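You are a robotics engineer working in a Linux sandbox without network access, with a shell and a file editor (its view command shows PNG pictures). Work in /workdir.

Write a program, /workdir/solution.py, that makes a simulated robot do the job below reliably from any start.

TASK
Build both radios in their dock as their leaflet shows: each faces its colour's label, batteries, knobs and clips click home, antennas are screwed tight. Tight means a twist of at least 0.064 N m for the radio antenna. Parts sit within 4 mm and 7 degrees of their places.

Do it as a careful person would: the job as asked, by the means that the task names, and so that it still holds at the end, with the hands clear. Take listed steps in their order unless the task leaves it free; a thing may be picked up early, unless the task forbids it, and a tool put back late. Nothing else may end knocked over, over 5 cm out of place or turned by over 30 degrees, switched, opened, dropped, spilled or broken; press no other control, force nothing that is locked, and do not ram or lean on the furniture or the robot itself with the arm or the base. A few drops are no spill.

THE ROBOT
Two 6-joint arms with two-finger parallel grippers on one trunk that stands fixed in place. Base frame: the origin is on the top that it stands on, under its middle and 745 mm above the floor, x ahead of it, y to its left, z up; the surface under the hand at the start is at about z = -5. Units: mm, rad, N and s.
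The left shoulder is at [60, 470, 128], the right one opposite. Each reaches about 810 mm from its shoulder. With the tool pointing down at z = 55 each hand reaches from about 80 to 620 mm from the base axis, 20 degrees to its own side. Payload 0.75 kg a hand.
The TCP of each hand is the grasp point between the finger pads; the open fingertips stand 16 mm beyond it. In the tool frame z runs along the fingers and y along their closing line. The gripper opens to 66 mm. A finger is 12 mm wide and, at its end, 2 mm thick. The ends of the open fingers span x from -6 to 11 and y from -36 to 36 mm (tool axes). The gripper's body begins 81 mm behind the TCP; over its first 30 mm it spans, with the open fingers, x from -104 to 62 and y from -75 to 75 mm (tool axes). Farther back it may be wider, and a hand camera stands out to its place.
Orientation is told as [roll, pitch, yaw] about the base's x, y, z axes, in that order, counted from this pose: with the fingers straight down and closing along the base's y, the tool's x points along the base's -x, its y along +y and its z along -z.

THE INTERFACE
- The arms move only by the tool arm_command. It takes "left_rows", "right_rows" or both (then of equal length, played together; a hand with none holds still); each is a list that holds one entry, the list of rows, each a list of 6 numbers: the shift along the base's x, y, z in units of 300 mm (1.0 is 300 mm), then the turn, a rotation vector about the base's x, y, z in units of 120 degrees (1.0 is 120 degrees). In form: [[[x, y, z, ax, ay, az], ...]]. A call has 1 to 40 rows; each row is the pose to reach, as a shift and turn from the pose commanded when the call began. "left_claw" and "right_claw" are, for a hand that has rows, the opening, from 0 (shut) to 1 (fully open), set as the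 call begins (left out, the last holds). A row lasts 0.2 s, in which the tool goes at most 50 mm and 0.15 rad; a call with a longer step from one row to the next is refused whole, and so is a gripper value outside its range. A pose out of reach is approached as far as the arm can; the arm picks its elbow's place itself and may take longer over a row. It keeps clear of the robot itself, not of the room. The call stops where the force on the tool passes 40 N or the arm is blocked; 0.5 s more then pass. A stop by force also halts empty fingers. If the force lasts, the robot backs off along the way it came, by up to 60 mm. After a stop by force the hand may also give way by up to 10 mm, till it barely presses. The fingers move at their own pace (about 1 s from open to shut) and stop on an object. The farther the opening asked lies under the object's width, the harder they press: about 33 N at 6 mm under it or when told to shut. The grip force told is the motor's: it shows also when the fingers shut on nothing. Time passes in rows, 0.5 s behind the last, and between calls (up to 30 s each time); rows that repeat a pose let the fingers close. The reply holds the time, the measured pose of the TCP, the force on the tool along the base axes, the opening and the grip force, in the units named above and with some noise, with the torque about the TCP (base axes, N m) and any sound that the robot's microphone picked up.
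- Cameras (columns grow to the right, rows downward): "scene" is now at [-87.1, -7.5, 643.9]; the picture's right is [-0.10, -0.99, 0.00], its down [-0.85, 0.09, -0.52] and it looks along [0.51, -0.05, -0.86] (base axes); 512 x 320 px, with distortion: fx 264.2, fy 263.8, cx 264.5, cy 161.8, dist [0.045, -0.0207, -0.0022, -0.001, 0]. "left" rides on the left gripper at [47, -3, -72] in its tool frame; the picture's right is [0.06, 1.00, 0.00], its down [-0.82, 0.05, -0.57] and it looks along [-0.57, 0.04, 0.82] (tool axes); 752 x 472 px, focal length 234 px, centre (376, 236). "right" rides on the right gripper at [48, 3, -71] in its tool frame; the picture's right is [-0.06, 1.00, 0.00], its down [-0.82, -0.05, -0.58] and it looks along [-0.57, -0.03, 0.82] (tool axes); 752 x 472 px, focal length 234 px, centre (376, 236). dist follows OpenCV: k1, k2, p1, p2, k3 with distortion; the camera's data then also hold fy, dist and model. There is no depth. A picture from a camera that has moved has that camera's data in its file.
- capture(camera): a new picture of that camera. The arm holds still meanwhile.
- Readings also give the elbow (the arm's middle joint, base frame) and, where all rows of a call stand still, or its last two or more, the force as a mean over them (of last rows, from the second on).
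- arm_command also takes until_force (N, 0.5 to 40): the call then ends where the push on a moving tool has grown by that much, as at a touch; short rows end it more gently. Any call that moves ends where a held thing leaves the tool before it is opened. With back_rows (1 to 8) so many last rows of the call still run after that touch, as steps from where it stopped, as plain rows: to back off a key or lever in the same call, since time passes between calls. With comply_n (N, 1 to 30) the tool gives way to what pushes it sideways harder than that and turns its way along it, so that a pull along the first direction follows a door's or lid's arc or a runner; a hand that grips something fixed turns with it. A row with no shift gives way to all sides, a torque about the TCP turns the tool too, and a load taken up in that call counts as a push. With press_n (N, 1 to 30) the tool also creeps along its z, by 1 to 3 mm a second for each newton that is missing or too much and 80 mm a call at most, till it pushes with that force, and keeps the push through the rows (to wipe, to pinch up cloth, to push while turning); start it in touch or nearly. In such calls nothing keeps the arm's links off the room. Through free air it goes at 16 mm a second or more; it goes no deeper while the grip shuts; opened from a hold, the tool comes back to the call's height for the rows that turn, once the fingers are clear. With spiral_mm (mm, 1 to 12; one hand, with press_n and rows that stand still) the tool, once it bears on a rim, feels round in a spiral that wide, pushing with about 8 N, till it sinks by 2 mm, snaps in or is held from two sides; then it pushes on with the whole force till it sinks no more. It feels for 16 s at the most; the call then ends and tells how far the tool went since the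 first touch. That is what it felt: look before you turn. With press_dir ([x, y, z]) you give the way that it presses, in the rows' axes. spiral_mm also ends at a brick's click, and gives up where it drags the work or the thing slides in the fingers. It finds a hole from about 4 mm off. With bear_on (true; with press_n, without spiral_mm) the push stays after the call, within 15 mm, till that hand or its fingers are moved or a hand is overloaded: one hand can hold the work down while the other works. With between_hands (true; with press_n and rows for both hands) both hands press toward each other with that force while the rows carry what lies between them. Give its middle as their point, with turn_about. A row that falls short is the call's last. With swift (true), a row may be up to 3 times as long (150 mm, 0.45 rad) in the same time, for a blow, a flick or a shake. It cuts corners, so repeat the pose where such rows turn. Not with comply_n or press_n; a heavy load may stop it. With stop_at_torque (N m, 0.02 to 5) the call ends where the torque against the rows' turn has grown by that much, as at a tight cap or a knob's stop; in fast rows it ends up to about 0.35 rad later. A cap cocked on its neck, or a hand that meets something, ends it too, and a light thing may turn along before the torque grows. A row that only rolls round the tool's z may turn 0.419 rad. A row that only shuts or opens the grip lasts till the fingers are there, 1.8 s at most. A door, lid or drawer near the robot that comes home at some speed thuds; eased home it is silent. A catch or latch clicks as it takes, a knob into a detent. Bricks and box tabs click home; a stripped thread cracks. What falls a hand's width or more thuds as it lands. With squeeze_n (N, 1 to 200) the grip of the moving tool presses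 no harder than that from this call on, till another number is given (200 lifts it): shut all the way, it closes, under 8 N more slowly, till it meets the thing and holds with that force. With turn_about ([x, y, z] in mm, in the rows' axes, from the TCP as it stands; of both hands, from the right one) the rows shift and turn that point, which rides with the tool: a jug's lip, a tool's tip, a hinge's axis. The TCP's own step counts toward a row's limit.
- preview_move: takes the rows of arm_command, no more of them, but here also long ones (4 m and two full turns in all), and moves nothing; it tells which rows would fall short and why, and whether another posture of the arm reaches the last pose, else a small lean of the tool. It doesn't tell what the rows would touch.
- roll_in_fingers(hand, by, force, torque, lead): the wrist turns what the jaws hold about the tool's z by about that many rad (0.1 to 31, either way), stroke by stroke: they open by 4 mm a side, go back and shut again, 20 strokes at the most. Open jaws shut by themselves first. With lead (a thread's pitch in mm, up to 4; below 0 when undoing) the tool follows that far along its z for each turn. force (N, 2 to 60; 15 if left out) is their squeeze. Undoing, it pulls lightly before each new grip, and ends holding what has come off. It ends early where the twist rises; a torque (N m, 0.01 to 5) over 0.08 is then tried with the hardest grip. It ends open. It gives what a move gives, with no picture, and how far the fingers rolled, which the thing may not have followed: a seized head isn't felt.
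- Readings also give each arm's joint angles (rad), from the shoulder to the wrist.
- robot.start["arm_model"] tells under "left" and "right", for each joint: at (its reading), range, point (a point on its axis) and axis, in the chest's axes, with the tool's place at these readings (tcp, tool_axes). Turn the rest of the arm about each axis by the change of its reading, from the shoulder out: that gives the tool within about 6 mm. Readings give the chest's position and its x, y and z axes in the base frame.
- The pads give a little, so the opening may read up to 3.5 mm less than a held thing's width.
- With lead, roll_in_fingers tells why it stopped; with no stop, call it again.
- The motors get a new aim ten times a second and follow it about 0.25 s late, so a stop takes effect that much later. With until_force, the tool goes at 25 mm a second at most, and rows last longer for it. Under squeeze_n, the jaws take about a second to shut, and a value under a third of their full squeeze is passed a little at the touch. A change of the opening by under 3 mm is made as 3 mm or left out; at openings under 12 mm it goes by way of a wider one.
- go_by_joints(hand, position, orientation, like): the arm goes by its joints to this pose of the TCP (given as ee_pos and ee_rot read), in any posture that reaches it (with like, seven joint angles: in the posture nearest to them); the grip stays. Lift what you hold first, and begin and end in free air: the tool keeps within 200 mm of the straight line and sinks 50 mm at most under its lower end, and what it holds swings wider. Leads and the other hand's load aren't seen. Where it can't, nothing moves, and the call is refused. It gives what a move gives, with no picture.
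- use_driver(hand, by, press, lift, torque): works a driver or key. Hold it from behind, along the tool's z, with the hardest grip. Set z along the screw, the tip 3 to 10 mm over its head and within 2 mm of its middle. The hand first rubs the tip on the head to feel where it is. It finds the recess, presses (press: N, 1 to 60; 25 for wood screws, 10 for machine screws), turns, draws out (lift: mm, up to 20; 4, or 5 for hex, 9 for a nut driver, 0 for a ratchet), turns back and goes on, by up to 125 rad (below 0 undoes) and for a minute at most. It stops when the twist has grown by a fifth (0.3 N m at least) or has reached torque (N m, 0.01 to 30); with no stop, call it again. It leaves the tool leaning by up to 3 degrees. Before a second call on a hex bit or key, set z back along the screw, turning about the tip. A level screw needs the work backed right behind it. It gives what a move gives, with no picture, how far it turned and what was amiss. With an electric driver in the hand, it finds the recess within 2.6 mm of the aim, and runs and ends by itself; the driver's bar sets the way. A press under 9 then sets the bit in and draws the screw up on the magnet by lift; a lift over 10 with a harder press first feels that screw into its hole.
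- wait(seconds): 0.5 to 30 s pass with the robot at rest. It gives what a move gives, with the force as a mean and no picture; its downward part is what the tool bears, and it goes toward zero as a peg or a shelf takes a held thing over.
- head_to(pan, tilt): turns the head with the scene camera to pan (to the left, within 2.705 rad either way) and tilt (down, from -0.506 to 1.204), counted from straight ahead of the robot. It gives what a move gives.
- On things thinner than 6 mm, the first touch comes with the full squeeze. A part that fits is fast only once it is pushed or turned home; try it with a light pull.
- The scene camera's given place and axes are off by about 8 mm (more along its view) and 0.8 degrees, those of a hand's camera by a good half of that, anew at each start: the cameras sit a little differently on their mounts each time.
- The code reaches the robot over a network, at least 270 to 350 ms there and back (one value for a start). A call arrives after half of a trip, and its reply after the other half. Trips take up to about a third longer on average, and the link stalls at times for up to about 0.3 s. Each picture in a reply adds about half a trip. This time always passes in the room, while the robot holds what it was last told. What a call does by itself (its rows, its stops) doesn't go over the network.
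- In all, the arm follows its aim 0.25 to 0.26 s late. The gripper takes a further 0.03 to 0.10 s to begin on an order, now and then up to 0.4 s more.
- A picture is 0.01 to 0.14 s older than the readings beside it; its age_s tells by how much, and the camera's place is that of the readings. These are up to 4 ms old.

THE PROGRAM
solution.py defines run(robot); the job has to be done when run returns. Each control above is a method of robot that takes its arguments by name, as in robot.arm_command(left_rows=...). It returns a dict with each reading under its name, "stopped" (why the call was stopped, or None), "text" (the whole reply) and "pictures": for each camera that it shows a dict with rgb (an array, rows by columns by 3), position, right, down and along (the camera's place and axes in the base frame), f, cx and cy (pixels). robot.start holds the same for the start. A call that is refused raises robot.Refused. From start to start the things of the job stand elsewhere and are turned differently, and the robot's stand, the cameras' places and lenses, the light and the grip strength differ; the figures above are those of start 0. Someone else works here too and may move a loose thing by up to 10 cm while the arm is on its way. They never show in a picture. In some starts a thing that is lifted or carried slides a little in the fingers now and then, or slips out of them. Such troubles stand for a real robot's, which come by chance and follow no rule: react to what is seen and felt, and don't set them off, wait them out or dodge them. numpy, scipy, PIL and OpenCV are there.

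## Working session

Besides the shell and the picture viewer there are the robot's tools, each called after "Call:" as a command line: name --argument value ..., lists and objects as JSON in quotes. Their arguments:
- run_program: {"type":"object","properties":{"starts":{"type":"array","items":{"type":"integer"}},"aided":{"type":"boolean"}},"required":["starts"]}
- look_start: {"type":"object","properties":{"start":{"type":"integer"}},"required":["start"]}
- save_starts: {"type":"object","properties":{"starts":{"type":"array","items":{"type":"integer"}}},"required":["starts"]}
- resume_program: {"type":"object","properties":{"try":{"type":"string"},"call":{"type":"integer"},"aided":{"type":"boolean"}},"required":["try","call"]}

Start 0 reads:
time_s: 0.0
left_ee_pos: [343.9, 237.2, 259.7]
left_ee_rot: [0.009, 0.01, -0.003]
left_wrist_force: [-0.2, -0.6, 0.1]
left_moment: [0.05, 0.01, -0.01]
left_finger_gap: 66.1
left_finger_force: 0.1
left_joint angles: [0.688, 0.042, 0.0, 1.415, 0.0, 1.7, 0.682]
left_elbow: [116.1, 424.0, 425.1]
right_ee_pos: [344.4, -76.2, 229.6]
right_ee_rot: [-0.016, 0.01, 0.003]
right_wrist_force: [-0.5, -0.5, 0.3]
right_moment: [0.03, 0.04, 0.0]
right_finger_gap: 66.1
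right_finger_force: 0.1
right_joint angles: [0.946, 0.504, 0.0, 0.838, 0.0, 1.817, 0.941]
right_elbow: [175.0, -310.1, 362.0]
chest position: [0.0, 0.0, 127.9]
chest axes: [[1.0, -0.0001, 0.0], [0.0001, 1.0, 0.0], [0.0, 0.0, 1.0]]
head pan, tilt: [-0.103, 1.028]
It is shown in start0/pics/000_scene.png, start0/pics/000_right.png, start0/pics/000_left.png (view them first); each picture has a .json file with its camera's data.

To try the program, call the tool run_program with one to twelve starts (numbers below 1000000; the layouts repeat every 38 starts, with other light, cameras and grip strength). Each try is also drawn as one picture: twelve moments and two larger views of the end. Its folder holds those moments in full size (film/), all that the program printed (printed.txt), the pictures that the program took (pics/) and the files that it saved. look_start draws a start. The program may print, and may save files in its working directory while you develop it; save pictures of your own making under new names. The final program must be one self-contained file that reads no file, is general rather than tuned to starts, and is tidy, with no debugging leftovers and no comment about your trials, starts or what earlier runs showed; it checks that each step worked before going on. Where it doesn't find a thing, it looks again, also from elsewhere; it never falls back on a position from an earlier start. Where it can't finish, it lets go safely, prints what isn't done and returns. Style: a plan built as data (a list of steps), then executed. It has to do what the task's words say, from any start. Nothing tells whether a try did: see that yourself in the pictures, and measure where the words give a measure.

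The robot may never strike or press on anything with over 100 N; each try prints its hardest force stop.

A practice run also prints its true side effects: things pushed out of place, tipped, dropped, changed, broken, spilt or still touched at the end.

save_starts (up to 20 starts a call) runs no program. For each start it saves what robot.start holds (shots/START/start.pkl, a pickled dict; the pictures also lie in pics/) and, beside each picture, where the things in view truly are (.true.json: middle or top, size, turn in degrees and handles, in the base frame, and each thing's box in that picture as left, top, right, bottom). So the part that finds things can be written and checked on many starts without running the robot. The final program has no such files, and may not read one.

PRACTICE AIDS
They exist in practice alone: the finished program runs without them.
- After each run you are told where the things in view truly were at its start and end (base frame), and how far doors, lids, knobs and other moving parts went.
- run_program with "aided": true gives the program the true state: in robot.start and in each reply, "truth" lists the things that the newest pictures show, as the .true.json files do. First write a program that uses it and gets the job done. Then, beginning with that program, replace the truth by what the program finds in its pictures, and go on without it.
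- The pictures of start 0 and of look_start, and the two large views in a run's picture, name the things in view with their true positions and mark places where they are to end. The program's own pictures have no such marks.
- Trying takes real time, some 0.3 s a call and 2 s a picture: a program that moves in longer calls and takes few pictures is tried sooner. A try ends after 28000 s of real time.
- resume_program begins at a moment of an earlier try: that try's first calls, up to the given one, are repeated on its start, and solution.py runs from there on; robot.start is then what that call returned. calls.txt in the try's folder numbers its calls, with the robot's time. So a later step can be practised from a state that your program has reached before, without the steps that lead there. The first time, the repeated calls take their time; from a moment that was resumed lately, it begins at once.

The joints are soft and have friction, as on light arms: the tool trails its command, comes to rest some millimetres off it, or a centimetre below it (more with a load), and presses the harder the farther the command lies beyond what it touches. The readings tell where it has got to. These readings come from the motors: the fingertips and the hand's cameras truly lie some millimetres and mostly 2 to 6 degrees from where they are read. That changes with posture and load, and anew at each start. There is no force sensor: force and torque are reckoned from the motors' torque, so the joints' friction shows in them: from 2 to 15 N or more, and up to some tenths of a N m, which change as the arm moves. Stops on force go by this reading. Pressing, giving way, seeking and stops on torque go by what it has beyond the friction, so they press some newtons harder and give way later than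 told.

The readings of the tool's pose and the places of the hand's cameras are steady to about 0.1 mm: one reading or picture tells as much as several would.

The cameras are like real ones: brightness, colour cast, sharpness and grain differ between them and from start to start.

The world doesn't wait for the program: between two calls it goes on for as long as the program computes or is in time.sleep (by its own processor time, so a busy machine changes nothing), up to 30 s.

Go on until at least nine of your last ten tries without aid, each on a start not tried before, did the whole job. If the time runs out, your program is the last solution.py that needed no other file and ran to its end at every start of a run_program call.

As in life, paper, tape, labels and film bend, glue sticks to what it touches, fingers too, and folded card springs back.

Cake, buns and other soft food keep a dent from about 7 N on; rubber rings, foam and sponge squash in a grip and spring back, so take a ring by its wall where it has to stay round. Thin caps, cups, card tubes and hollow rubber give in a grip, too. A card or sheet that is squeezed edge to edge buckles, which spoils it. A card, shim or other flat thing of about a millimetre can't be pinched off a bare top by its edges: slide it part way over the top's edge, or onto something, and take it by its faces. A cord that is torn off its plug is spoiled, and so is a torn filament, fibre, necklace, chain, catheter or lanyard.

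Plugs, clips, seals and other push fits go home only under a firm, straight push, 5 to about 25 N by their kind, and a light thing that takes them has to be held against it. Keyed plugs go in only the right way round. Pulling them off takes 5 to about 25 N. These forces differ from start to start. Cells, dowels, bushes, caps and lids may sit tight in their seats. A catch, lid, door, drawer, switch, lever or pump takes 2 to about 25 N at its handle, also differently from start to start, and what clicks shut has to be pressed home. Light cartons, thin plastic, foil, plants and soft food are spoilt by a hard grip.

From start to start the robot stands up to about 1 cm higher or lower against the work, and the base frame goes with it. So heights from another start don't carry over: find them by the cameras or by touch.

```bash
cd /workdir; ls -laR . | head -50; for f in start0/pics/*.json; do echo $f; cat $f; echo; done; nproc; free -g; python3 -V
```

```text
.:
total 16
drwxr-xr-x  4 agent agent 4096 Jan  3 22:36 .
drwxr-xr-x 22 root  root  4096 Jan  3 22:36 ..
drwxr-xr-x  2 agent agent 4096 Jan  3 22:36 pics
drwxr-xr-x  3 agent agent 4096 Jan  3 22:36 start0

./pics:
total 8
drwxr-xr-x 2 agent agent 4096 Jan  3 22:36 .
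drwxr-xr-x 4 agent agent 4096 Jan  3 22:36 ..

./start0:
total 12
drwxr-xr-x 3 agent agent 4096 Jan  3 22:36 .
drwxr-xr-x 4 agent agent 4096 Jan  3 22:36 ..
drwxr-xr-x 2 agent agent 4096 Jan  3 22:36 pics

./start0/pics:
total 1268
drwxr-xr-x 2 agent agent   4096 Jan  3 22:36 .
drwxr-xr-x 3 agent agent   4096 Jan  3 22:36 ..
-rw-r--r-- 1 agent agent    194 Jan  1  1970 000_left.json
-rw-r--r-- 1 agent agent 473378 Jan  1  1970 000_left.png
-rw-r--r-- 1 agent agent    197 Jan  1  1970 000_right.json
-rw-r--r-- 1 agent agent 552695 Jan  1  1970 000_right.png
-rw-r--r-- 1 agent agent    272 Jan  1  1970 000_scene.json
-rw-r--r-- 1 agent agent 247844 Jan  1  1970 000_scene.png
start0/pics/000_left.json
{"position": [297.6, 233.8, 331.1], "right": [-0.0573, 0.9984, 0.009], "down": [0.8229, 0.0421, 0.5666], "along": [0.5652, 0.0398, -0.8239], "f": 234.5, "cx": 376.0, "cy": 236.0, "age_s": 0.027}
start0/pics/000_right.json
{"position": [296.6, -72.3, 302.3], "right": [0.0547, 0.9983, -0.0168], "down": [0.8221, -0.0355, 0.5681], "along": [0.5666, -0.0448, -0.8228], "f": 234.5, "cx": 376.0, "cy": 236.0, "age_s": 0.028}
start0/pics/000_scene.json
{"position": [-87.1, -7.5, 643.9], "right": [-0.1021, -0.9948, 0.0], "down": [-0.8521, 0.0875, -0.516], "along": [0.5133, -0.0527, -0.8566], "f": 264.2, "cx": 264.5, "cy": 161.8, "fy": 263.8, "dist": [0.045, -0.0207, -0.0022, -0.001, 0], "model": "radial", "age_s": 0.034}
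2
               total        used        free      shared  buff/cache   available
Mem:               3           0           3           0           0           3
Swap:              0           0           0
Python 3.13.15
```

View /workdir/start0/pics/000_scene.png

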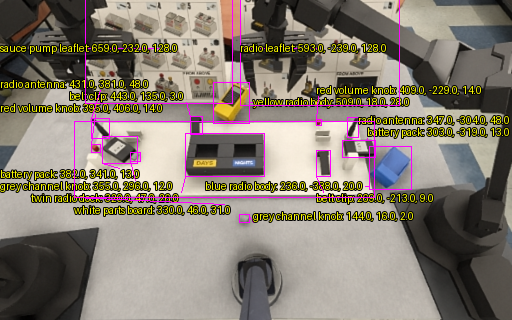

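View /workdir/start0/pics/000_right.png

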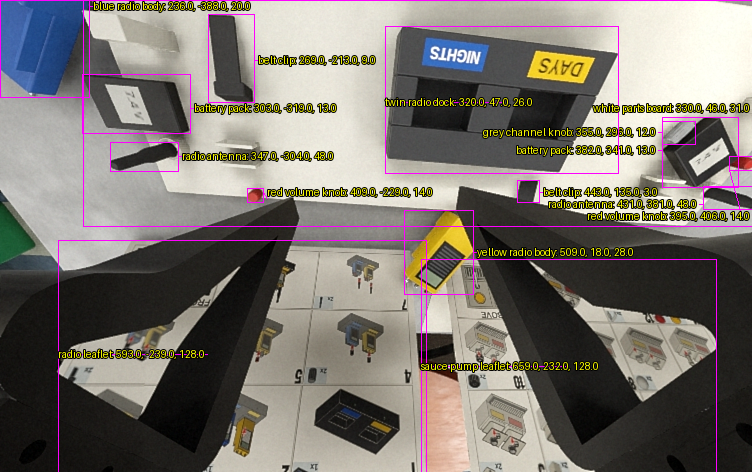

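View /workdir/start0/pics/000_left.png

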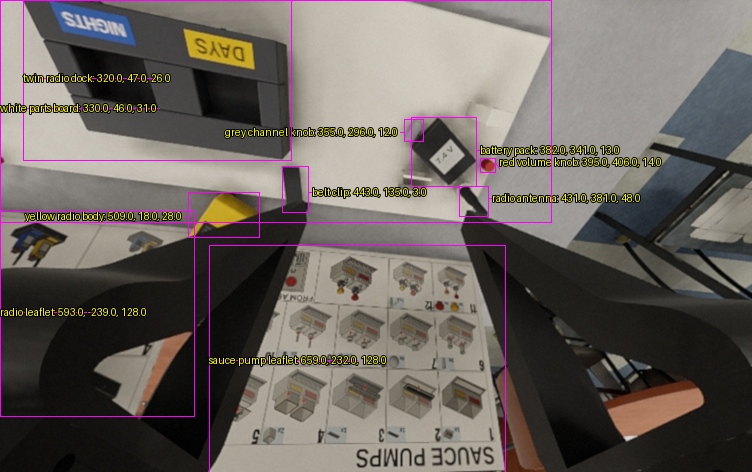

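Call:
save_starts --starts '[0,1,2,3,4,5,6,7,8,9,10,11,12,13,14,15,16,17,18,19]'

```text
shots/0: start.pkl, pics/000_scene.true.json, pics/000_right.true.json, pics/000_left.true.json
shots/1: start.pkl, pics/000_scene.true.json, pics/000_right.true.json, pics/000_left.true.json
shots/2: start.pkl, pics/000_scene.true.json, pics/000_right.true.json, pics/000_left.true.json
shots/3: start.pkl, pics/000_scene.true.json, pics/000_right.true.json, pics/000_left.true.json
shots/4: start.pkl, pics/000_scene.true.json, pics/000_right.true.json, pics/000_left.true.json
shots/5: start.pkl, pics/000_scene.true.json, pics/000_right.true.json, pics/000_left.true.json
shots/6: start.pkl, pics/000_scene.true.json, pics/000_right.true.json, pics/000_left.true.json
shots/7: start.pkl, pics/000_scene.true.json, pics/000_right.true.json, pics/000_left.true.json
shots/8: start.pkl, pics/000_scene.true.json, pics/000_right.true.json, pics/000_left.true.json
shots/9: start.pkl, pics/000_scene.true.json, pics/000_right.true.json, pics/000_left.true.json
shots/10: start.pkl, pics/000_scene.true.json, pics/000_right.true.json, pics/000_left.true.json
shots/11: start.pkl, pics/000_scene.true.json, pics/000_right.true.json, pics/000_left.true.json
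shots/12: start.pkl, pics/000_scene.true.json, pics/000_right.true.json, pics/000_left.true.json
shots/13: start.pkl, pics/000_scene.true.json, pics/000_right.true.json, pics/000_left.true.json
shots/14: start.pkl, pics/000_scene.true.json, pics/000_right.true.json, pics/000_left.true.json
shots/15: start.pkl, pics/000_scene.true.json, pics/000_right.true.json, pics/000_left.true.json
shots/16: start.pkl, pics/000_scene.true.json, pics/000_right.true.json, pics/000_left.true.json
shots/17: start.pkl, pics/000_scene.true.json, pics/000_right.true.json, pics/000_left.true.json
shots/18: start.pkl, pics/000_scene.true.json, pics/000_right.true.json, pics/000_left.true.json
shots/19: start.pkl, pics/000_scene.true.json, pics/000_right.true.json, pics/000_left.true.json
```

Call:
look_start --start 1

```text
time_s: 0.0
left_ee_pos: [400.0, 446.6, 268.3]
left_ee_rot: [0.003, 0.014, 0.0]
left_wrist_force: [0.2, 0.7, 0.3]
left_moment: [-0.01, 0.05, 0.0]
left_finger_gap: 66.0
left_finger_force: 0.1
left_joint angles: [0.07, -0.045, 0.0, 1.491, -0.002, 1.712, 0.07]
left_elbow: [106.0, 467.1, 430.1]
right_ee_pos: [288.3, -7.5, 229.6]
right_ee_rot: [-0.016, 0.008, 0.005]
right_wrist_force: [-0.3, 1.8, 0.8]
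right_moment: [-0.06, -0.05, 0.01]
right_finger_gap: 66.0
right_finger_force: 0.1
right_joint angles: [1.112, 0.716, 0.0, 0.466, 0.002, 1.979, 1.107]
right_elbow: [167.1, -253.1, 315.0]
chest position: [-0.0, 0.0, 128.0]
chest axes: [[1.0, 0.0, 0.0], [0.0, 1.0, 0.0], [0.0, 0.0, 1.0]]
head pan, tilt: [-0.12, 0.925]
pictures: runs/002_start1/pics/000_scene.png, runs/002_start1/pics/000_right.png, runs/002_start1/pics/000_left.png
```

Call:
save_starts --starts '[20,21,22,23,24,25,26,27,28,29,30,31,32,33,34,35,36,37]'

```text
shots/20: start.pkl, pics/000_scene.true.json, pics/000_right.true.json, pics/000_left.true.json
shots/21: start.pkl, pics/000_scene.true.json, pics/000_right.true.json, pics/000_left.true.json
shots/22: start.pkl, pics/000_scene.true.json, pics/000_right.true.json, pics/000_left.true.json
shots/23: start.pkl, pics/000_scene.true.json, pics/000_right.true.json, pics/000_left.true.json
shots/24: start.pkl, pics/000_scene.true.json, pics/000_right.true.json, pics/000_left.true.json
shots/25: start.pkl, pics/000_scene.true.json, pics/000_right.true.json, pics/000_left.true.json
shots/26: start.pkl, pics/000_scene.true.json, pics/000_right.true.json, pics/000_left.true.json
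shots/27: start.pkl, pics/000_scene.true.json, pics/000_right.true.json, pics/000_left.true.json
shots/28: start.pkl, pics/000_scene.true.json, pics/000_right.true.json, pics/000_left.true.json
shots/29: start.pkl, pics/000_scene.true.json, pics/000_right.true.json, pics/000_left.true.json
shots/30: start.pkl, pics/000_scene.true.json, pics/000_right.true.json, pics/000_left.true.json
shots/31: start.pkl, pics/000_scene.true.json, pics/000_right.true.json, pics/000_left.true.json
shots/32: start.pkl, pics/000_scene.true.json, pics/000_right.true.json, pics/000_left.true.json
shots/33: start.pkl, pics/000_scene.true.json, pics/000_right.true.json, pics/000_left.true.json
shots/34: start.pkl, pics/000_scene.true.json, pics/000_right.true.json, pics/000_left.true.json
shots/35: start.pkl, pics/000_scene.true.json, pics/000_right.true.json, pics/000_left.true.json
shots/36: start.pkl, pics/000_scene.true.json, pics/000_right.true.json, pics/000_left.true.json
shots/37: start.pkl, pics/000_scene.true.json, pics/000_right.true.json, pics/000_left.true.json
```

```bash
cd /workdir; cat shots/0/pics/000_scene.true.json; echo; cat shots/0/pics/000_right.true.json; echo; ls shots/0/pics; python3 -c "
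import pickle
d=pickle.load(open('shots/0/start.pkl','rb'))
for k,v in d.items():
    if k=='pictures':
        for c,p in v.items(): print(c,{a:(b if a!='rgb' else b.shape) for a,b in p.items()})
    else: print(k,repr(v))
"; pip list 2>/dev/null; which gcc g++ cc
```

```text
{"time_s": 0.0, "things": [{"name": "yellow radio body", "centre": [509.0, 18.0, 28.0], "size": [56.0, 40.0, 118.0], "yaw": -131.0, "tilt": 77, "foot_top_z": [-5.0, 61.0], "box": [213, 82, 249, 123]}, {"name": "blue radio body", "centre": [236.0, -388.0, 20.0], "size": [56.0, 40.0, 118.0], "yaw": 40.0, "tilt": 90, "foot_top_z": [-5.0, 45.0], "box": [369, 146, 411, 189]}, {"name": "battery pack", "centre": [382.0, 341.0, 13.0], "size": [48.0, 16.0, 78.0], "yaw": -39.0, "tilt": 90, "foot_top_z": [5.0, 21.0], "box": [102, 136, 137, 163]}, {"name": "grey channel knob", "centre": [355.0, 296.0, 12.0], "size": [15.0, 15.0, 22.0], "yaw": -119.0, "tilt": 90, "foot_top_z": [2.0, 22.0], "box": [130, 152, 140, 161]}, {"name": "red volume knob", "centre": [395.0, 406.0, 14.0], "size": [15.0, 15.0, 17.0], "yaw": -73.0, "tilt": 0, "foot_top_z": [5.0, 22.0], "box": [91, 144, 100, 152]}, {"name": "belt clip", "centre": [443.0, 135.0, 3.0], "size": [30.0, 21.0, 68.0], "yaw": 90.0, "tilt": 82, "foot_top_z": [-13.0, 18.0], "box": [190, 116, 202, 134]}, {"name": "radio antenna", "centre": [431.0, 381.0, 48.0], "size": [15.0, 15.0, 85.0], "yaw": -97.0, "tilt": 0, "foot_top_z": [5.0, 90.0], "box": [91, 118, 109, 138]}, {"name": "battery pack", "centre": [303.0, -319.0, 13.0], "size": [48.0, 16.0, 78.0], "yaw": 174.0, "tilt": 90, "foot_top_z": [5.0, 21.0], "box": [342, 140, 375, 157]}, {"name": "grey channel knob", "centre": [144.0, 16.0, 2.0], "size": [15.0, 15.0, 22.0], "yaw": 150.0, "tilt": 90, "foot_top_z": [-8.0, 12.0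], "box": [239, 214, 249, 222]}, {"name": "red volume knob", "centre": [409.0, -229.0, 14.0], "size": [15.0, 15.0, 17.0], "yaw": -160.0, "tilt": 0, "foot_top_z": [5.0, 22.0], "box": [316, 119, 321, 125]}, {"name": "belt clip", "centre": [269.0, -213.0, 9.0], "size": [30.0, 21.0, 68.0], "yaw": 86.0, "tilt": 72, "foot_top_z": [-12.0, 29.0], "box": [316, 150, 330, 176]}, {"name": "radio antenna", "centre": [347.0, -304.0, 48.0], "size": [15.0, 15.0, 85.0], "yaw": -97.0, "tilt": 0, "foot_top_z": [5.0, 90.0], "box": [347, 117, 358, 137]}, {"name": "twin radio dock", "centre": [320.0, 47.0, 26.0], "size": [200.0, 110.0, 42.0], "yaw": -97.0, "tilt": 0, "foot_top_z": [5.0, 47.0], "box": [185, 133, 264, 176]}, {"name": "white parts board", "centre": [330.0, 46.0, 31.0], "size": [760.0, 240.0, 72.0], "yaw": -97.0, "tilt": 0, "foot_top_z": [-5.0, 67.0], "box": [74, 121, 374, 197]}, {"name": "radio leaflet", "centre": [593.0, -239.0, 128.0], "size": [420.0, 193.0, 265.0], "yaw": -96.0, "tilt": 0, "foot_top_z": [-5.0, 260.0], "box": [240, -4, 399, 105]}, {"name": "sauce pump leaflet", "centre": [659.0, 232.0, 128.0], "size": [420.0, 193.0, 265.0], "yaw": -97.0, "tilt": 0, "foot_top_z": [-5.0, 260.0], "box": [85, -5, 232, 103]}]}
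{"time_s": 0.0, "things": [{"name": "yellow radio body", "centre": [509.0, 18.0, 28.0], "size": [56.0, 40.0, 118.0], "yaw": -131.0, "tilt": 77, "foot_top_z": [-5.0, 61.0], "box": [404, 210, 473, 294]}, {"name": "blue radio body", "centre": [236.0, -388.0, 20.0], "size": [56.0, 40.0, 118.0], "yaw": 40.0, "tilt": 90, "foot_top_z": [-5.0, 45.0], "box": [0, 0, 89, 97]}, {"name": "battery pack", "centre": [382.0, 341.0, 13.0], "size": [48.0, 16.0, 78.0], "yaw": -39.0, "tilt": 90, "foot_top_z": [5.0, 21.0], "box": [662, 117, 738, 187]}, {"name": "grey channel knob", "centre": [355.0, 296.0, 12.0], "size": [15.0, 15.0, 22.0], "yaw": -119.0, "tilt": 90, "foot_top_z": [2.0, 22.0], "box": [662, 121, 695, 144]}, {"name": "red volume knob", "centre": [395.0, 406.0, 14.0], "size": [15.0, 15.0, 17.0], "yaw": -73.0, "tilt": 0, "foot_top_z": [5.0, 22.0], "box": [729, 156, 752, 170]}, {"name": "belt clip", "centre": [443.0, 135.0, 3.0], "size": [30.0, 21.0, 68.0], "yaw": 90.0, "tilt": 82, "foot_top_z": [-13.0, 18.0], "box": [517, 180, 539, 202]}, {"name": "radio antenna", "centre": [431.0, 381.0, 48.0], "size": [15.0, 15.0, 85.0], "yaw": -97.0, "tilt": 0, "foot_top_z": [5.0, 90.0], "box": [703, 186, 752, 209]}, {"name": "battery pack", "centre": [303.0, -319.0, 13.0], "size": [48.0, 16.0, 78.0], "yaw": 174.0, "tilt": 90, "foot_top_z": [5.0, 21.0], "box": [82, 74, 190, 133]}, {"name": "grey channel knob", "centre": [144.0, 16.0, 2.0], "size": [15.0, 15.0, 22.0], "yaw": 150.0, "tilt": 90, "foot_top_z": [-8.0, 12.0]}, {"name": "red volume knob", "centre": [409.0, -229.0, 14.0], "size": [15.0, 15.0, 17.0], "yaw": -160.0, "tilt": 0, "foot_top_z": [5.0, 22.0], "box": [247, 188, 263, 202]}, {"name": "belt clip", "centre": [269.0, -213.0, 9.0], "size": [30.0, 21.0, 68.0], "yaw": 86.0, "tilt": 72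, "foot_top_z": [-12.0, 29.0], "box": [208, 14, 254, 102]}, {"name": "radio antenna", "centre": [347.0, -304.0, 48.0], "size": [15.0, 15.0, 85.0], "yaw": -97.0, "tilt": 0, "foot_top_z": [5.0, 90.0], "box": [110, 142, 178, 171]}, {"name": "twin radio dock", "centre": [320.0, 47.0, 26.0], "size": [200.0, 110.0, 42.0], "yaw": -97.0, "tilt": 0, "foot_top_z": [5.0, 47.0], "box": [385, 26, 618, 173]}, {"name": "white parts board", "centre": [330.0, 46.0, 31.0], "size": [760.0, 240.0, 72.0], "yaw": -97.0, "tilt": 0, "foot_top_z": [-5.0, 67.0], "box": [83, 0, 752, 226]}, {"name": "radio leaflet", "centre": [593.0, -239.0, 128.0], "size": [420.0, 193.0, 265.0], "yaw": -96.0, "tilt": 0, "foot_top_z": [-5.0, 260.0], "box": [58, 240, 426, 472]}, {"name": "sauce pump leaflet", "centre": [659.0, 232.0, 128.0], "size": [420.0, 193.0, 265.0], "yaw": -97.0, "tilt": 0, "foot_top_z": [-5.0, 260.0], "box": [421, 259, 716, 472]}]}
000_left.json
000_left.png
000_left.true.json
000_right.json
000_right.png
000_right.true.json
000_scene.json
000_scene.png
000_scene.true.json
stopped None
text 'time_s: 0.0\nleft_ee_pos: [343.9, 237.2, 259.7]\nleft_ee_rot: [0.009, 0.01, -0.003]\nleft_wrist_force: [-0.2, -0.6, 0.1]\nleft_moment: [0.05, 0.01, -0.01]\nleft_finger_gap: 66.1\nleft_finger_force: 0.1\nleft_joint angles: [0.688, 0.042, 0.0, 1.415, 0.0, 1.7, 0.682]\nleft_elbow: [116.1, 424.0, 425.1]\nright_ee_pos: [344.4, -76.2, 229.6]\nright_ee_rot: [-0.016, 0.01, 0.003]\nright_wrist_force: [-0.5, -0.5, 0.3]\nright_moment: [0.03, 0.04, 0.0]\nright_finger_gap: 66.1\nright_finger_force: 0.1\nright_joint angles: [0.946, 0.504, 0.0, 0.838, 0.0, 1.817, 0.941]\nright_elbow: [175.0, -310.1, 362.0]\nchest position: [0.0, 0.0, 127.9]\nchest axes: [[1.0, -0.0001, 0.0], [0.0001, 1.0, 0.0], [0.0, 0.0, 1.0]]\nhead pan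, tilt: [-0.103, 1.028]'
time_s 0.0
left_ee_pos [343.9, 237.2, 259.7]
left_ee_rot [0.009, 0.01, -0.003]
left_wrist_force [-0.2, -0.6, 0.1]
left_moment [0.05, 0.01, -0.01]
left_finger_gap 66.1
left_finger_force 0.1
left_joint angles [0.688, 0.042, 0.0, 1.415, 0.0, 1.7, 0.682]
left_elbow [116.1, 424.0, 425.1]
right_ee_pos [344.4, -76.2, 229.6]
right_ee_rot [-0.016, 0.01, 0.003]
right_wrist_force [-0.5, -0.5, 0.3]
right_moment [0.03, 0.04, 0.0]
right_finger_gap 66.1
right_finger_force 0.1
right_joint angles [0.946, 0.504, 0.0, 0.838, 0.0, 1.817, 0.941]
right_elbow [175.0, -310.1, 362.0]
chest position [0.0, 0.0, 127.9]
chest axes [[1.0, -0.0001, 0.0], [0.0001, 1.0, 0.0], [0.0, 0.0, 1.0]]
head pan, tilt [-0.103, 1.028]
scene {'position': array([-87.1,  -7.5, 643.9]), 'right': array([-0.1021, -0.9948,  0.    ]), 'down': array([-0.8521,  0.0875, -0.516 ]), 'along': array([ 0.5133, -0.0527, -0.8566]), 'f': 264.2, 'cx': 264.5, 'cy': 161.8, 'fy': 263.8, 'dist': array([ 0.045 , -0.0207, -0.0022, -0.001 ,  0.    ]), 'model': 'radial', 'age_s': 0.034, 'rgb': (320, 512, 3)}
right {'position': array([296.6, -72.3, 302.3]), 'right': array([ 0.0547,  0.9983, -0.0168]), 'down': array([ 0.8221, -0.0355,  0.5681]), 'along': array([ 0.5666, -0.0448, -0.8228]), 'f': 234.5, 'cx': 376.0, 'cy': 236.0, 'age_s': 0.028, 'rgb': (472, 752, 3)}
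left {'position': array([297.6, 233.8, 331.1]), 'right': array([-0.0573,  0.9984,  0.009 ]), 'down': array([0.8229, 0.0421, 0.5666]), 'along': array([ 0.5652,  0.0398, -0.8239]), 'f': 234.5, 'cx': 376.0, 'cy': 236.0, 'age_s': 0.027, 'rgb': (472, 752, 3)}
arm_model {'left': {'at': [0.68696, 0.04189, 0.0, 1.41476, 0.00017, 1.7003, 0.68277], 'range': [[-3.05433, 3.05433], [-1.81514, 1.22173], [0.0, 0.0], [0.03491, 3.10669], [-3.05433, 3.05433], [-1.8326, 2.19911], [-3.05433, 3.05433]], 'point': [[60.0, 470.0, -48.0], [60.0, 470.0, 0.0], [60.0, 470.0, 0.0], [115.7, 424.3, 297.3], [269.3, 298.3, 320.1], [346.2, 235.3, 331.5], [344.9, 236.3, 226.7]], 'axis': [[0.0, 0.0, -1.0], [0.6341, 0.7732, 0.0], [0.0, 0.0, 0.0], [0.6341, 0.7732, 0.0], [-0.7682, 0.63, -0.114], [0.6341, 0.7732, -0.0002], [0.0119, -0.0096, 0.9999]], 'slides': [False, False, False, False, False, False, False], 'tcp': [343.9, 237.2, 131.8], 'tool_axes': [[-0.9999, 0.0033, 0.0112], [0.0034, 0.9999, 0.0095], [-0.0111, 0.0095, -0.9999]]}, 'right': {'at': [0.94579, 0.50527, 0.0, 0.83828, -0.00052, 1.81671, 0.94038], 'range': [[-3.05433, 3.05433], [-1.81514, 1.22173], [0.0, 0.0], [0.03491, 3.10669], [-3.05433, 3.05433], [-1.8326, 2.19911], [-3.05433, 3.05433]], 'point': [[60.0, -470.0, -48.0], [60.0, -470.0, 0.0], [60.0, -470.0, 0.0], [175.5, -310.0, 233.7], [289.5, -152.0, 278.8], [346.5, -73.0, 301.3], [345.4, -74.6, 196.6]], 'axis': [[0.0, 0.0, 1.0], [-0.8109, 0.5851, 0.0], [0.0, 0.0, 0.0], [-0.8109, 0.5851, 0.0], [0.5701, 0.7901, 0.2252], [-0.8108, 0.5853, -0.0006], [-0.0105, -0.0156, -0.9998]], 'slides': [False, False, False, False, False, False, False], 'tcp': [344.5, -76.1, 101.6], 'tool_axes': [[-0.9999, -0.0043, 0.0098], [-0.0045, 0.9999, -0.0155], [-0.0097, -0.0155, -0.9998]]}}which: no gcc in (/usr/local/sbin:/usr/local/bin:/usr/sbin:/usr/bin:/sbin:/bin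)
which: no g++ in (/usr/local/sbin:/usr/local/bin:/usr/sbin:/usr/bin:/sbin:/bin)
which: no cc in (/usr/local/sbin:/usr/local/bin:/usr/sbin:/usr/bin:/sbin:/bin)
```

View /workdir/runs/002_start1/pics/000_scene.png

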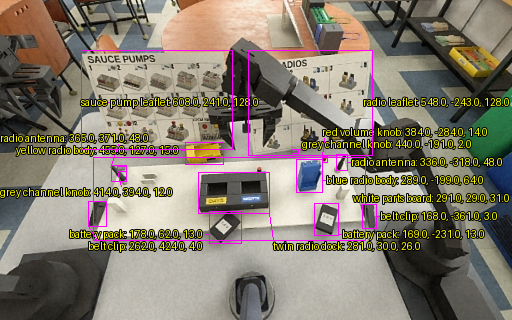

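View /workdir/runs/002_start1/pics/000_right.png

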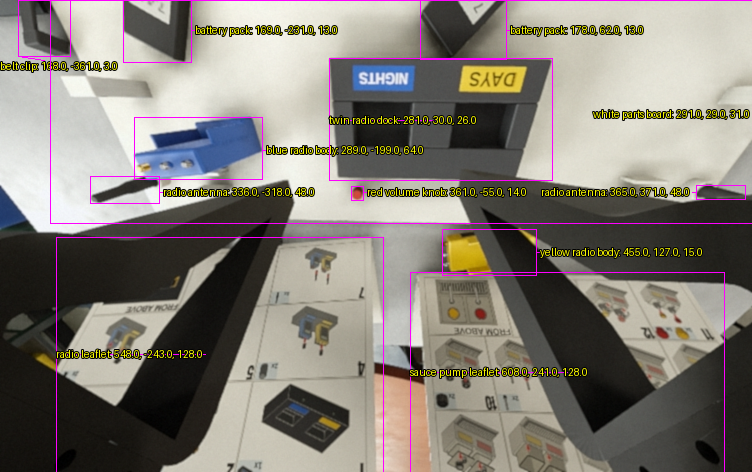

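```bash
cd /workdir; mkdir -p dev; cat > dev/tab.py <<'E'
import json,glob,numpy as np
def truth(s):
    out={}
    for c in ('scene','right','left'):
        for t in json.load(open(f'/workdir/shots/{s}/pics/000_{c}.true.json'))['things']:
            out[(t['name'],tuple(t['centre']))]=t
    return list(out.values())
if __name__=='__main__':
  from collections import defaultdict
  D=defaultdict(list)
  for s in range(38):
    T=truth(s)
    for t in T: D[t['name']].append((s,t))
  for n,l in D.items():
    print('==',n,len(l),set(tuple(t['size']) for s,t in l), set(k for s,t in l for k in t))
    print('; '.join('%d:%d,%d,%d y%d t%d'%(s,*t['centre'],t['yaw'],t['tilt']) for s,t in l) if 'leaf' not in n and 'board' not in n else '')
E
python3 dev/tab.py; python3 -c "
import numpy,scipy,cv2,PIL;print(numpy.__version__,scipy.__version__,cv2.__version__,PIL.__version__)"; python3 -c "help('modules')" 2>/dev/null | tail -70 | tr -s ' ' | tr '\n' ' ' | fold -w 4000 | grep -o -E "torch|sklearn|numba|mujoco|matplotlib|jax|skimage"
```

```text
== yellow radio body 38 {(56.0, 40.0, 118.0)} {'yaw', 'name', 'tilt', 'foot_top_z', 'box', 'size', 'centre'}
0:509,18,28 y-131 t77; 1:455,127,15 y10 t90; 2:289,203,61 y-27 t0; 3:398,21,60 y-173 t0; 4:248,362,67 y-161 t0; 5:437,197,62 y-18 t0; 6:189,225,68 y-26 t0; 7:385,282,12 y-76 t92; 8:423,-69,59 y-127 t0; 9:246,202,67 y141 t0; 10:245,347,64 y-168 t0; 11:376,114,63 y-153 t0; 12:288,179,61 y95 t0; 13:301,148,66 y74 t0; 14:237,472,12 y-163 t90; 15:63,181,16 y-30 t90; 16:402,100,60 y-80 t0; 17:347,-61,68 y-51 t0; 18:320,133,60 y103 t0; 19:377,256,61 y-164 t0; 20:473,-136,61 y19 t40; 21:413,-78,68 y-87 t0; 22:248,118,67 y85 t0; 23:414,-89,68 y-74 t0; 24:340,130,64 y-82 t0; 25:189,207,62 y41 t0; 26:10,101,13 y-92 t90; 27:377,64,65 y2 t0; 28:229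,166,61 y-100 t0; 29:280,262,62 y50 t0; 30:488,-9,16 y36 t88; 31:195,107,67 y-28 t0; 32:377,-6,68 y-171 t0; 33:327,96,60 y-45 t0; 34:188,260,63 y14 t0; 35:173,268,65 y170 t0; 36:213,212,65 y-37 t0; 37:110,69,63 y-133 t0
== blue radio body 38 {(56.0, 40.0, 118.0)} {'yaw', 'name', 'tilt', 'foot_top_z', 'box', 'size', 'centre'}
0:236,-388,20 y40 t90; 1:289,-199,64 y93 t0; 2:155,-353,61 y8 t0; 3:203,-301,60 y-109 t0; 4:158,-188,67 y90 t0; 5:361,-205,62 y43 t0; 6:482,-258,19 y6 t90; 7:453,40,14 y126 t90; 8:236,-212,59 y-28 t0; 9:301,-140,67 y-107 t0; 10:442,55,64 y27 t0; 11:254,-285,63 y0 t0; 12:506,-74,12 y127 t90; 13:234,-210,66 y-71 t0; 14:91,-333,20 y-62 t90; 15:529,-308,36 y103 t68; 16:166,74,60 y-158 t0; 17:0,-98,16 y92 t96; 18:365,-367,60 y15 t0; 19:443,-116,61 y-124 t0; 20:373,32,67 y15 t0; 21:286,-393,68 y73 t0; 22:267,-171,67 y175 t0; 23:175,-241,68 y109 t0; 24:338,-280,64 y73 t0; 25:162,-337,58 y130 t14; 26:211,-260,62 y128 t0; 27:258,-313,65 y18 t0; 28:372,-55,61 y163 t0; 29:206,-150,62 y167 t0; 30:195,-108,62 y-2 t0; 31:422,-144,67 y-65 t0; 32:303,-240,68 y-62 t0; 33:113,17,60 y-20 t0; 34:72,-201,63 y85 t0; 35:190,-67,65 y40 t0; 36:109,-172,65 y-125 t0; 37:83,-57,63 y-86 t0
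== battery pack 76 {(48.0, 16.0, 78.0)} {'yaw', 'name', 'tilt', 'foot_top_z', 'box', 'size', 'centre'}
0:382,341,13 y-39 t90; 0:303,-319,13 y174 t90; 1:178,62,13 y43 t90; 1:169,-231,13 y60 t90; 2:215,166,10 y59 t90; 2:240,-175,10 y-31 t90; 3:424,170,7 y8 t92; 3:278,-315,8 y-163 t78; 4:259,235,16 y98 t90; 4:162,-353,16 y-139 t90; 5:400,-39,11 y-42 t90; 5:347,-315,42 y40 t0; 6:378,359,17 y-38 t90; 6:441,-43,15 y90 t102; 7:162,164,12 y-153 t90; 7:201,-166,12 y-123 t90; 8:224,309,8 y-124 t101; 8:304,-168,8 y83 t90; 9:193,400,15 y127 t97; 9:233,-269,16 y151 t90; 10:451,237,13 y-86 t90; 10:294,-313,13 y155 t90; 11:447,248,12 y-177 t90; 11:333,-297,12 y164 t90; 12:431,116,10 y69 t90; 12:256,-290,10 y-20 t90; 13:190,138,15 y169 t90; 13:337,-28,15 y-8 t90; 14:185,266,9 y-42 t98; 14:179,-246,10 y-105 t90; 15:369,120,14 y97 t90; 15:160,-28,12 y92 t79; 16:354,74,9 y4 t90; 16:388,-86,9 y50 t90; 17:331,238,17 y89 t90; 17:159,-330,17 y169 t90; 18:192,333,9 y-52 t90; 18:420,-108,8 y118 t101; 19:172,25,10 y110 t76; 19:454,-190,10 y179 t90; 20:239,155,16 y129 t90; 20:369,-90,16 y-172 t90; 21:308,189,17 y135 t90; 21:280,-249,17 y-85 t90; 22:217,234,16 y88 t90; 22:278,-238,16 y-176 t90; 23:315,281,17 y-87 t90; 23:412,41,17 y94 t90; 24:213,23,13 y-38 t90; 24:427,-296,13 y63 t90; 25:356,183,9 y109 t101; 25:358,49,11 y-45 t90; 26:114,2,11 y-157 t90; 26:358,-92,11 y-176 t90; 27:244,343,14 y139 t90; 27:457,-373,14 y9 t90; 28:329,77,10 y-165 t90; 28:154,-112,10 y-42 t90; 29:366,222,11 y-24 t90; 29:108,-47,11 y-5 t90; 30:418,254,10 y-127 t81; 30:231,-380,11 y-65 t90; 31:257,334,13 y-87 t91; 31:420,-285,16 y-156 t90; 32:328,170,17 y-1 t90; 32:414,-384,15 y-102 t85; 33:91,297,9 y-19 t90; 33:259,-174,9 y-173 t90; 34:391,105,11 y143 t95; 34:127,33,12 y110 t90; 35:406,-5,14 y-3 t90; 35:437,-321,14 y-2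 t90; 36:252,292,14 y-147 t90; 36:273,-210,14 y-119 t90; 37:173,260,12 y-158 t90; 37:174,-196,12 y-4 t90
== grey channel knob 76 {(15.0, 15.0, 22.0)} {'yaw', 'name', 'tilt', 'foot_top_z', 'box', 'size', 'centre'}
0:355,296,12 y-119 t90; 0:144,16,2 y150 t90; 1:414,394,12 y7 t90; 1:440,-191,2 y-179 t90; 2:345,349,9 y141 t90; 2:196,-29,9 y-127 t90; 3:232,468,-1 y50 t90; 3:315,-253,8 y-163 t90; 4:331,248,16 y162 t90; 4:151,-40,6 y-176 t90; 5:431,271,10 y45 t90; 5:156,-344,10 y-26 t90; 6:219,369,16 y173 t90; 6:317,-338,16 y162 t90; 7:434,-86,1 y31 t90; 7:251,-206,11 y2 t90; 8:261,354,7 y-102 t90; 8:206,-140,7 y-112 t90; 9:356,-130,15 y-176 t90; 9:399,-13,15 y171 t90; 10:300,426,12 y-147 t90; 10:294,-105,12 y155 t90; 11:353,262,11 y-153 t90; 11:236,-345,11 y21 t90; 12:212,-153,9 y-61 t90; 12:285,-329,9 y-9 t90; 13:314,19,15 y-65 t90; 13:412,-95,8 y14 t180; 14:194,148,9 y-178 t90; 14:164,32,4 y136 t119; 15:112,172,3 y-174 t90; 15:200,-130,13 y-128 t90; 16:272,233,8 y-122 t90; 16:205,-179,8 y-119 t90; 17:260,159,16 y-160 t90; 17:342,-137,16 y-81 t90; 18:260,251,12 y-32 t0; 18:235,-302,8 y-41 t90; 19:296,111,9 y-70 t90; 19:383,-57,9 y63 t90; 20:215,-183,16 y60 t90; 20:281,-409,16 y25 t90; 21:421,161,16 y30 t90; 21:199,-5,16 y147 t90; 22:466,16,5 y12 t90; 22:464,-328,15 y-7 t90; 23:230,206,17 y-177 t90; 23:337,-199,17 y90 t90; 24:443,-57,12 y-9 t90; 24:177,-362,2 y-180 t90; 25:121,-115,0 y-157 t90; 25:130,107,10 y177 t90; 26:281,400,0 y-20 t90; 26:298,-397,0 y-93 t90; 27:341,156,13 y-35 t90; 27:415,-118,13 y-45 t90; 28:356,144,-1 y17 t90; 28:207,-312,9 y-72 t90; 29:156,137,10 y-152 t90; 29:174,-286,10 y-36 t90; 30:410,-6,11 y67 t90; 30:354,-321,11 y-16 t90; 31:395,-50,16 y88 t90; 31:332,-245,16 y140 t90; 32:373,-67,16 y-93 t90; 32:369,-326,16 y-23 t90; 33:220,183,8 y33 t90; 33:310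,-339,8 y-4 t90; 34:357,207,11 y-103 t90; 34:103,-73,11 y142 t90; 35:348,98,13 y-150 t90; 35:257,-181,13 y103 t90; 36:174,123,14 y26 t90; 36:95,-321,14 y12 t90; 37:220,253,11 y95 t90; 37:353,43,6 y-18 t126
== red volume knob 75 {(15.0, 15.0, 17.0)} {'yaw', 'name', 'tilt', 'foot_top_z', 'box', 'size', 'centre'}
0:395,406,14 y-73 t0; 0:409,-229,14 y-160 t0; 1:361,-55,14 y-117 t0; 1:384,-284,14 y28 t0; 2:191,296,1 y44 t0; 2:373,-319,11 y-33 t0; 3:213,19,10 y-58 t0; 3:284,-187,10 y-77 t0; 4:430,290,17 y-135 t0; 4:233,-132,17 y-122 t0; 5:190,152,0 y-94 t90; 5:385,9,12 y-61 t0; 6:279,181,17 y-107 t0; 6:292,-151,17 y-35 t0; 7:109,171,12 y-122 t0; 7:450,-143,1 y106 t90; 8:371,283,9 y-42 t0; 8:232,-278,9 y-17 t0; 9:391,21,17 y-64 t0; 9:403,-234,17 y-65 t0; 10:323,269,13 y108 t0; 10:341,-354,2 y176 t90; 11:219,162,12 y-74 t0; 11:213,-4,12 y-114 t0; 12:231,54,10 y3 t0; 12:232,-47,10 y179 t0; 13:289,264,16 y148 t0; 13:178,-338,5 y115 t90; 14:314,170,11 y127 t0; 14:376,-41,11 y110 t0; 15:306,214,14 y14 t0; 15:381,82,14 y-122 t0; 16:209,235,10 y-80 t0; 16:249,-291,10 y28 t0; 17:143,191,18 y-141 t0; 17:140,-207,18 y6 t0; 18:96,346,-2 y-172 t90; 18:359,-21,10 y154 t0; 19:214,-85,11 y61 t0; 20:291,201,17 y-147 t0; 20:178,-3,17 y109 t0; 21:178,330,7 y-115 t0; 21:456,-196,6 y-89 t87; 22:173,278,5 y93 t90; 22:364,-267,16 y63 t0; 23:316,180,18 y-110 t0; 23:272,-174,18 y92 t0; 24:427,298,13 y51 t0; 24:267,-444,13 y51 t0; 25:79,237,0 y92 t90; 25:288,-367,11 y50 t0; 26:199,259,12 y-156 t0; 26:136,-205,0 y102 t90; 27:388,-49,14 y1 t0; 27:380,-88,14 y55 t0; 28:338,24,10 y-156 t0; 28:351,-332,10 y130 t0; 29:117,141,1 y-144 t0; 29:255,-177,11 y-108 t0; 30:399,172,12 y151 t0; 30:204,49,12 y-55 t0; 31:376,181,17 y164 t0; 31:212,-230,17 y23 t0; 32:81,298,18 y96 t0; 32:232,-212,18 y96 t0; 33:288,377,9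 y169 t0; 33:209,-351,9 y-157 t0; 34:455,270,1 y-104 t90; 34:249,-398,1 y165 t90; 35:298,361,3 y172 t90; 35:325,-443,3 y4 t90; 36:352,72,15 y132 t0; 36:346,-58,15 y-102 t0; 37:368,201,13 y-78 t0; 37:167,-243,13 y128 t0
== belt clip 76 {(30.0, 21.0, 68.0)} {'yaw', 'name', 'tilt', 'foot_top_z', 'box', 'size', 'centre'}
0:443,135,3 y90 t82; 0:269,-213,9 y86 t72; 1:262,424,4 y74 t73; 1:168,-361,3 y88 t72; 2:315,276,6 y90 t72; 2:404,-183,4 y159 t79; 3:312,450,-1 y146 t82; 3:356,-161,15 y-155 t95; 4:212,297,6 y-86 t82; 4:345,-221,12 y112 t72; 5:416,80,7 y33 t72; 5:270,-362,7 y111 t72; 6:418,126,6 y139 t82; 6:239,-282,12 y-82 t72; 7:98,216,7 y176 t72; 7:278,-355,7 y31 t72; 8:240,176,2 y98 t68; 8:422,-193,-2 y78 t82; 9:262,298,12 y93 t72; 9:329,-293,12 y20 t72; 10:235,282,8 y9 t72; 10:205,-314,2 y-21 t82; 11:329,197,7 y-91 t72; 11:428,-117,1 y88 t82; 12:417,9,5 y158 t72; 12:328,-239,5 y-60 t72; 13:303,322,7 y-17 t62; 13:313,-274,11 y-38 t72; 14:332,310,6 y129 t72; 14:375,10,6 y24 t72; 15:363,162,3 y98 t82; 15:403,-141,9 y-126 t72; 16:351,317,5 y10 t72; 16:257,-344,-1 y-10 t82; 17:120,61,8 y162 t62; 17:251,-261,22 y-115 t94; 18:120,196,5 y76 t72; 18:449,-160,5 y-71 t87; 19:418,8,6 y-147 t72; 19:251,-325,6 y-175 t72; 20:132,250,9 y108 t66; 20:351,-324,12 y-164 t72; 21:412,201,10 y-102 t66; 21:295,-188,12 y-54 t72; 22:337,156,11 y-109 t72; 22:255,-395,7 y70 t62; 23:286,375,12 y45 t70; 23:389,-29,13 y154 t72; 24:279,196,8 y-179 t72; 24:202,-177,2 y-114 t82; 25:319,246,6 y-6 t72; 25:344,-41,6 y174 t72; 26:163,336,7 y161 t72; 26:131,-105,3 y70 t64; 27:260,186,9 y53 t72; 27:191,-176,5 y118 t62; 28:185,281,5 y-112 t72; 28:245,-283,5 y119 t72; 29:165,202,6 y-118 t72; 29:147,-341,6 y84 t72; 30:412,356,3 y-47 t62; 30:247,-178,7 y82 t72; 31:285,200,12 y16 t72; 31:285,-285,12 y-92 t72; 32:364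,81,9 y-60 t62; 32:426,-159,13 y173 t83; 33:299,241,3 y122 t82; 33:199,-294,4 y102 t72; 34:350,389,3 y-49 t62; 34:199,-195,7 y-165 t72; 35:298,192,9 y122 t72; 35:423,-235,3 y101 t82; 36:289,194,10 y-8 t72; 36:148,-357,10 y-106 t72; 37:318,230,17 y74 t90; 37:233,-354,8 y162 t72
== radio antenna 76 {(15.0, 15.0, 85.0)} {'yaw', 'name', 'tilt', 'foot_top_z', 'box', 'size', 'centre'}
0:431,381,48 y-97 t0; 0:347,-304,48 y-97 t0; 1:365,371,48 y-92 t0; 1:336,-318,48 y-92 t0; 2:382,318,45 y-95 t0; 2:322,-370,45 y-95 t0; 3:350,419,44 y-88 t0; 3:369,-271,44 y-88 t0; 4:388,328,51 y-96 t0; 4:320,-359,51 y-96 t0; 5:404,329,46 y-97 t0; 5:321,-356,46 y-97 t0; 6:332,367,51 y-85 t0; 6:398,-320,51 y-85 t0; 7:243,353,46 y-76 t0; 7:416,-315,46 y-76 t0; 8:410,360,43 y-93 t0; 8:371,-329,43 y-93 t0; 9:320,369,51 y-85 t0; 9:376,-319,51 y-85 t0; 10:405,385,47 y-93 t0; 10:366,-303,47 y-93 t0; 11:395,315,46 y-92 t0; 11:375,-375,46 y-92 t0; 12:421,294,44 y-96 t0; 12:350,-393,44 y-96 t0; 13:226,342,50 y-77 t0; 13:383,-330,50 y-77 t0; 14:377,362,45 y-94 t0; 14:332,-326,45 y-94 t0; 15:277,346,48 y-78 t0; 15:418,-330,48 y-78 t0; 16:317,379,44 y-86 t0; 16:370,-309,44 y-86 t0; 17:314,358,52 y-91 t0; 17:298,-332,52 y-91 t0; 18:241,320,44 y-76 t0; 18:413,-348,44 y-76 t0; 19:304,325,45 y-80 t0; 19:424,-355,45 y-80 t0; 20:284,322,51 y-81 t0; 20:395,-359,51 y-81 t0; 21:369,322,51 y-90 t0; 21:369,-368,51 y-90 t0; 22:369,328,50 y-85 t0; 22:423,-360,50 y-85 t0; 23:380,345,52 y-93 t0; 23:342,-344,52 y-93 t0; 24:408,268,47 y-94 t0; 24:365,-421,47 y-94 t0; 25:259,349,45 y-81 t0; 25:368,-332,45 y-81 t0; 26:208,344,46 y-77 t0; 26:358,-330,46 y-77 t0; 27:299,324,48 y-82 t0; 27:400,-359,48 y-82 t0; 28:233,351,44 y-77 t0; 28:384,-323,44 y-77 t0; 29:348,332,45 y-101 t0; 29:214,-344,45 y-101 t0; 30:347,337,46 y-86 t0; 30:390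,-352,46 y-86 t0; 31:336,294,51 y-85 t0; 31:394,-394,51 y-85 t0; 32:245,331,52 y-76 t0; 32:409,-339,52 y-76 t0; 33:238,344,43 y-81 t0; 33:342,-338,43 y-81 t0; 34:383,340,46 y-104 t0; 34:216,-330,46 y-104 t0; 35:338,304,48 y-85 t0; 35:394,-384,48 y-85 t0; 36:373,337,49 y-100 t0; 36:247,-341,49 y-100 t0; 37:349,328,47 y-103 t0; 37:191,-344,47 y-103 t0
== twin radio dock 28 {(200.0, 110.0, 42.0)} {'yaw', 'name', 'tilt', 'foot_top_z', 'box', 'size', 'centre'}
0:320,47,26 y-97 t0; 1:281,30,26 y-92 t0; 6:295,17,30 y-85 t0; 7:262,1,25 y-76 t0; 8:321,20,21 y-93 t0; 9:279,19,29 y-85 t0; 11:315,-28,25 y-92 t0; 12:316,-42,23 y-96 t0; 13:236,-10,28 y-77 t0; 16:274,30,22 y-86 t0; 17:236,15,30 y-91 t0; 18:259,-32,22 y-76 t0; 19:295,-27,23 y-80 t0; 20:270,-30,29 y-81 t0; 21:299,-23,30 y-90 t0; 22:326,-21,29 y-85 t0; 23:291,4,30 y-93 t0; 24:317,-72,26 y-94 t0; 25:244,-3,24 y-81 t0; 27:280,-28,27 y-82 t0; 28:240,-1,23 y-77 t0; 30:299,-12,24 y-86 t0; 31:296,-56,29 y-85 t0; 32:259,-20,30 y-76 t0; 33:221,-7,22 y-81 t0; 34:231,22,25 y-104 t0; 35:296,-46,27 y-85 t0; 36:241,11,27 y-100 t0
== white parts board 28 {(760.0, 240.0, 72.0)} {'yaw', 'name', 'tilt', 'foot_top_z', 'box', 'size', 'centre'}

== radio leaflet 37 {(420.0, 193.0, 265.0)} {'yaw', 'name', 'tilt', 'foot_top_z', 'box', 'size', 'centre'}

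== sauce pump leaflet 37 {(420.0, 193.0, 265.0)} {'yaw', 'name', 'tilt', 'foot_top_z', 'box', 'size', 'centre'}

== yellow plug 1 {(18.0, 14.0, 49.0)} {'yaw', 'name', 'tilt', 'foot_top_z', 'size', 'centre'}
37:785,-559,1 y-13 t90
2.3.5 1.16.1 4.12.0 12.3.0
mujoco
```

```bash
cd /workdir; cat > dev/mont.py <<'E'
import cv2,numpy as np,sys
def mont(ims,cols):
    h=max(i.shape[0] for i in ims);w=max(i.shape[1] for i in ims)
    rows=(len(ims)+cols-1)//cols
    M=np.zeros((rows*h,cols*w,3),np.uint8)
    for k,i in enumerate(ims):
        M[k//cols*h:k//cols*h+i.shape[0],k%cols*w:k%cols*w+i.shape[1]]=i
    return M
if __name__=='__main__':
  for b in range(0,38,12):
    ims=[]
    for s in range(b,min(38,b+12)):
        i=cv2.imread(f'shots/{s}/pics/000_scene.png');cv2.putText(i,str(s),(5,310),0,.7,(0,0,255),2);ims.append(i)
    cv2.imwrite(f'pics/m{b}.png',mont(ims,3))
E
python3 dev/mont.py; python3 -c "
import importlib.metadata as m
print([(d.name,d.version) for d in m.distributions()])"; lscpu | grep -E "Model name|Flags" | cut -c1-1500; df -h /workdir /tmp
```

```text
[('opencv-python-headless', '4.12.0.88'), ('PyOpenGL', '3.1.10'), ('scipy', '1.16.1'), ('pillow', '12.3.0'), ('fsspec', '2024.12.0'), ('numpy', '2.3.5'), ('absl-py', '2.2.2'), ('glfw', '2.10.0'), ('mujoco', '3.10.0'), ('etils', '1.12.0'), ('typing_extensions', '4.15.0'), ('importlib_resources', '6.4.4'), ('zipp', '3.21.0')]
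Filesystem      Size  Used Avail Use% Mounted on
/dev/vda        252G  1.5G   80G   2% /
/dev/vda        252G  1.5G   80G   2% /bash: lscpu: command not found
```

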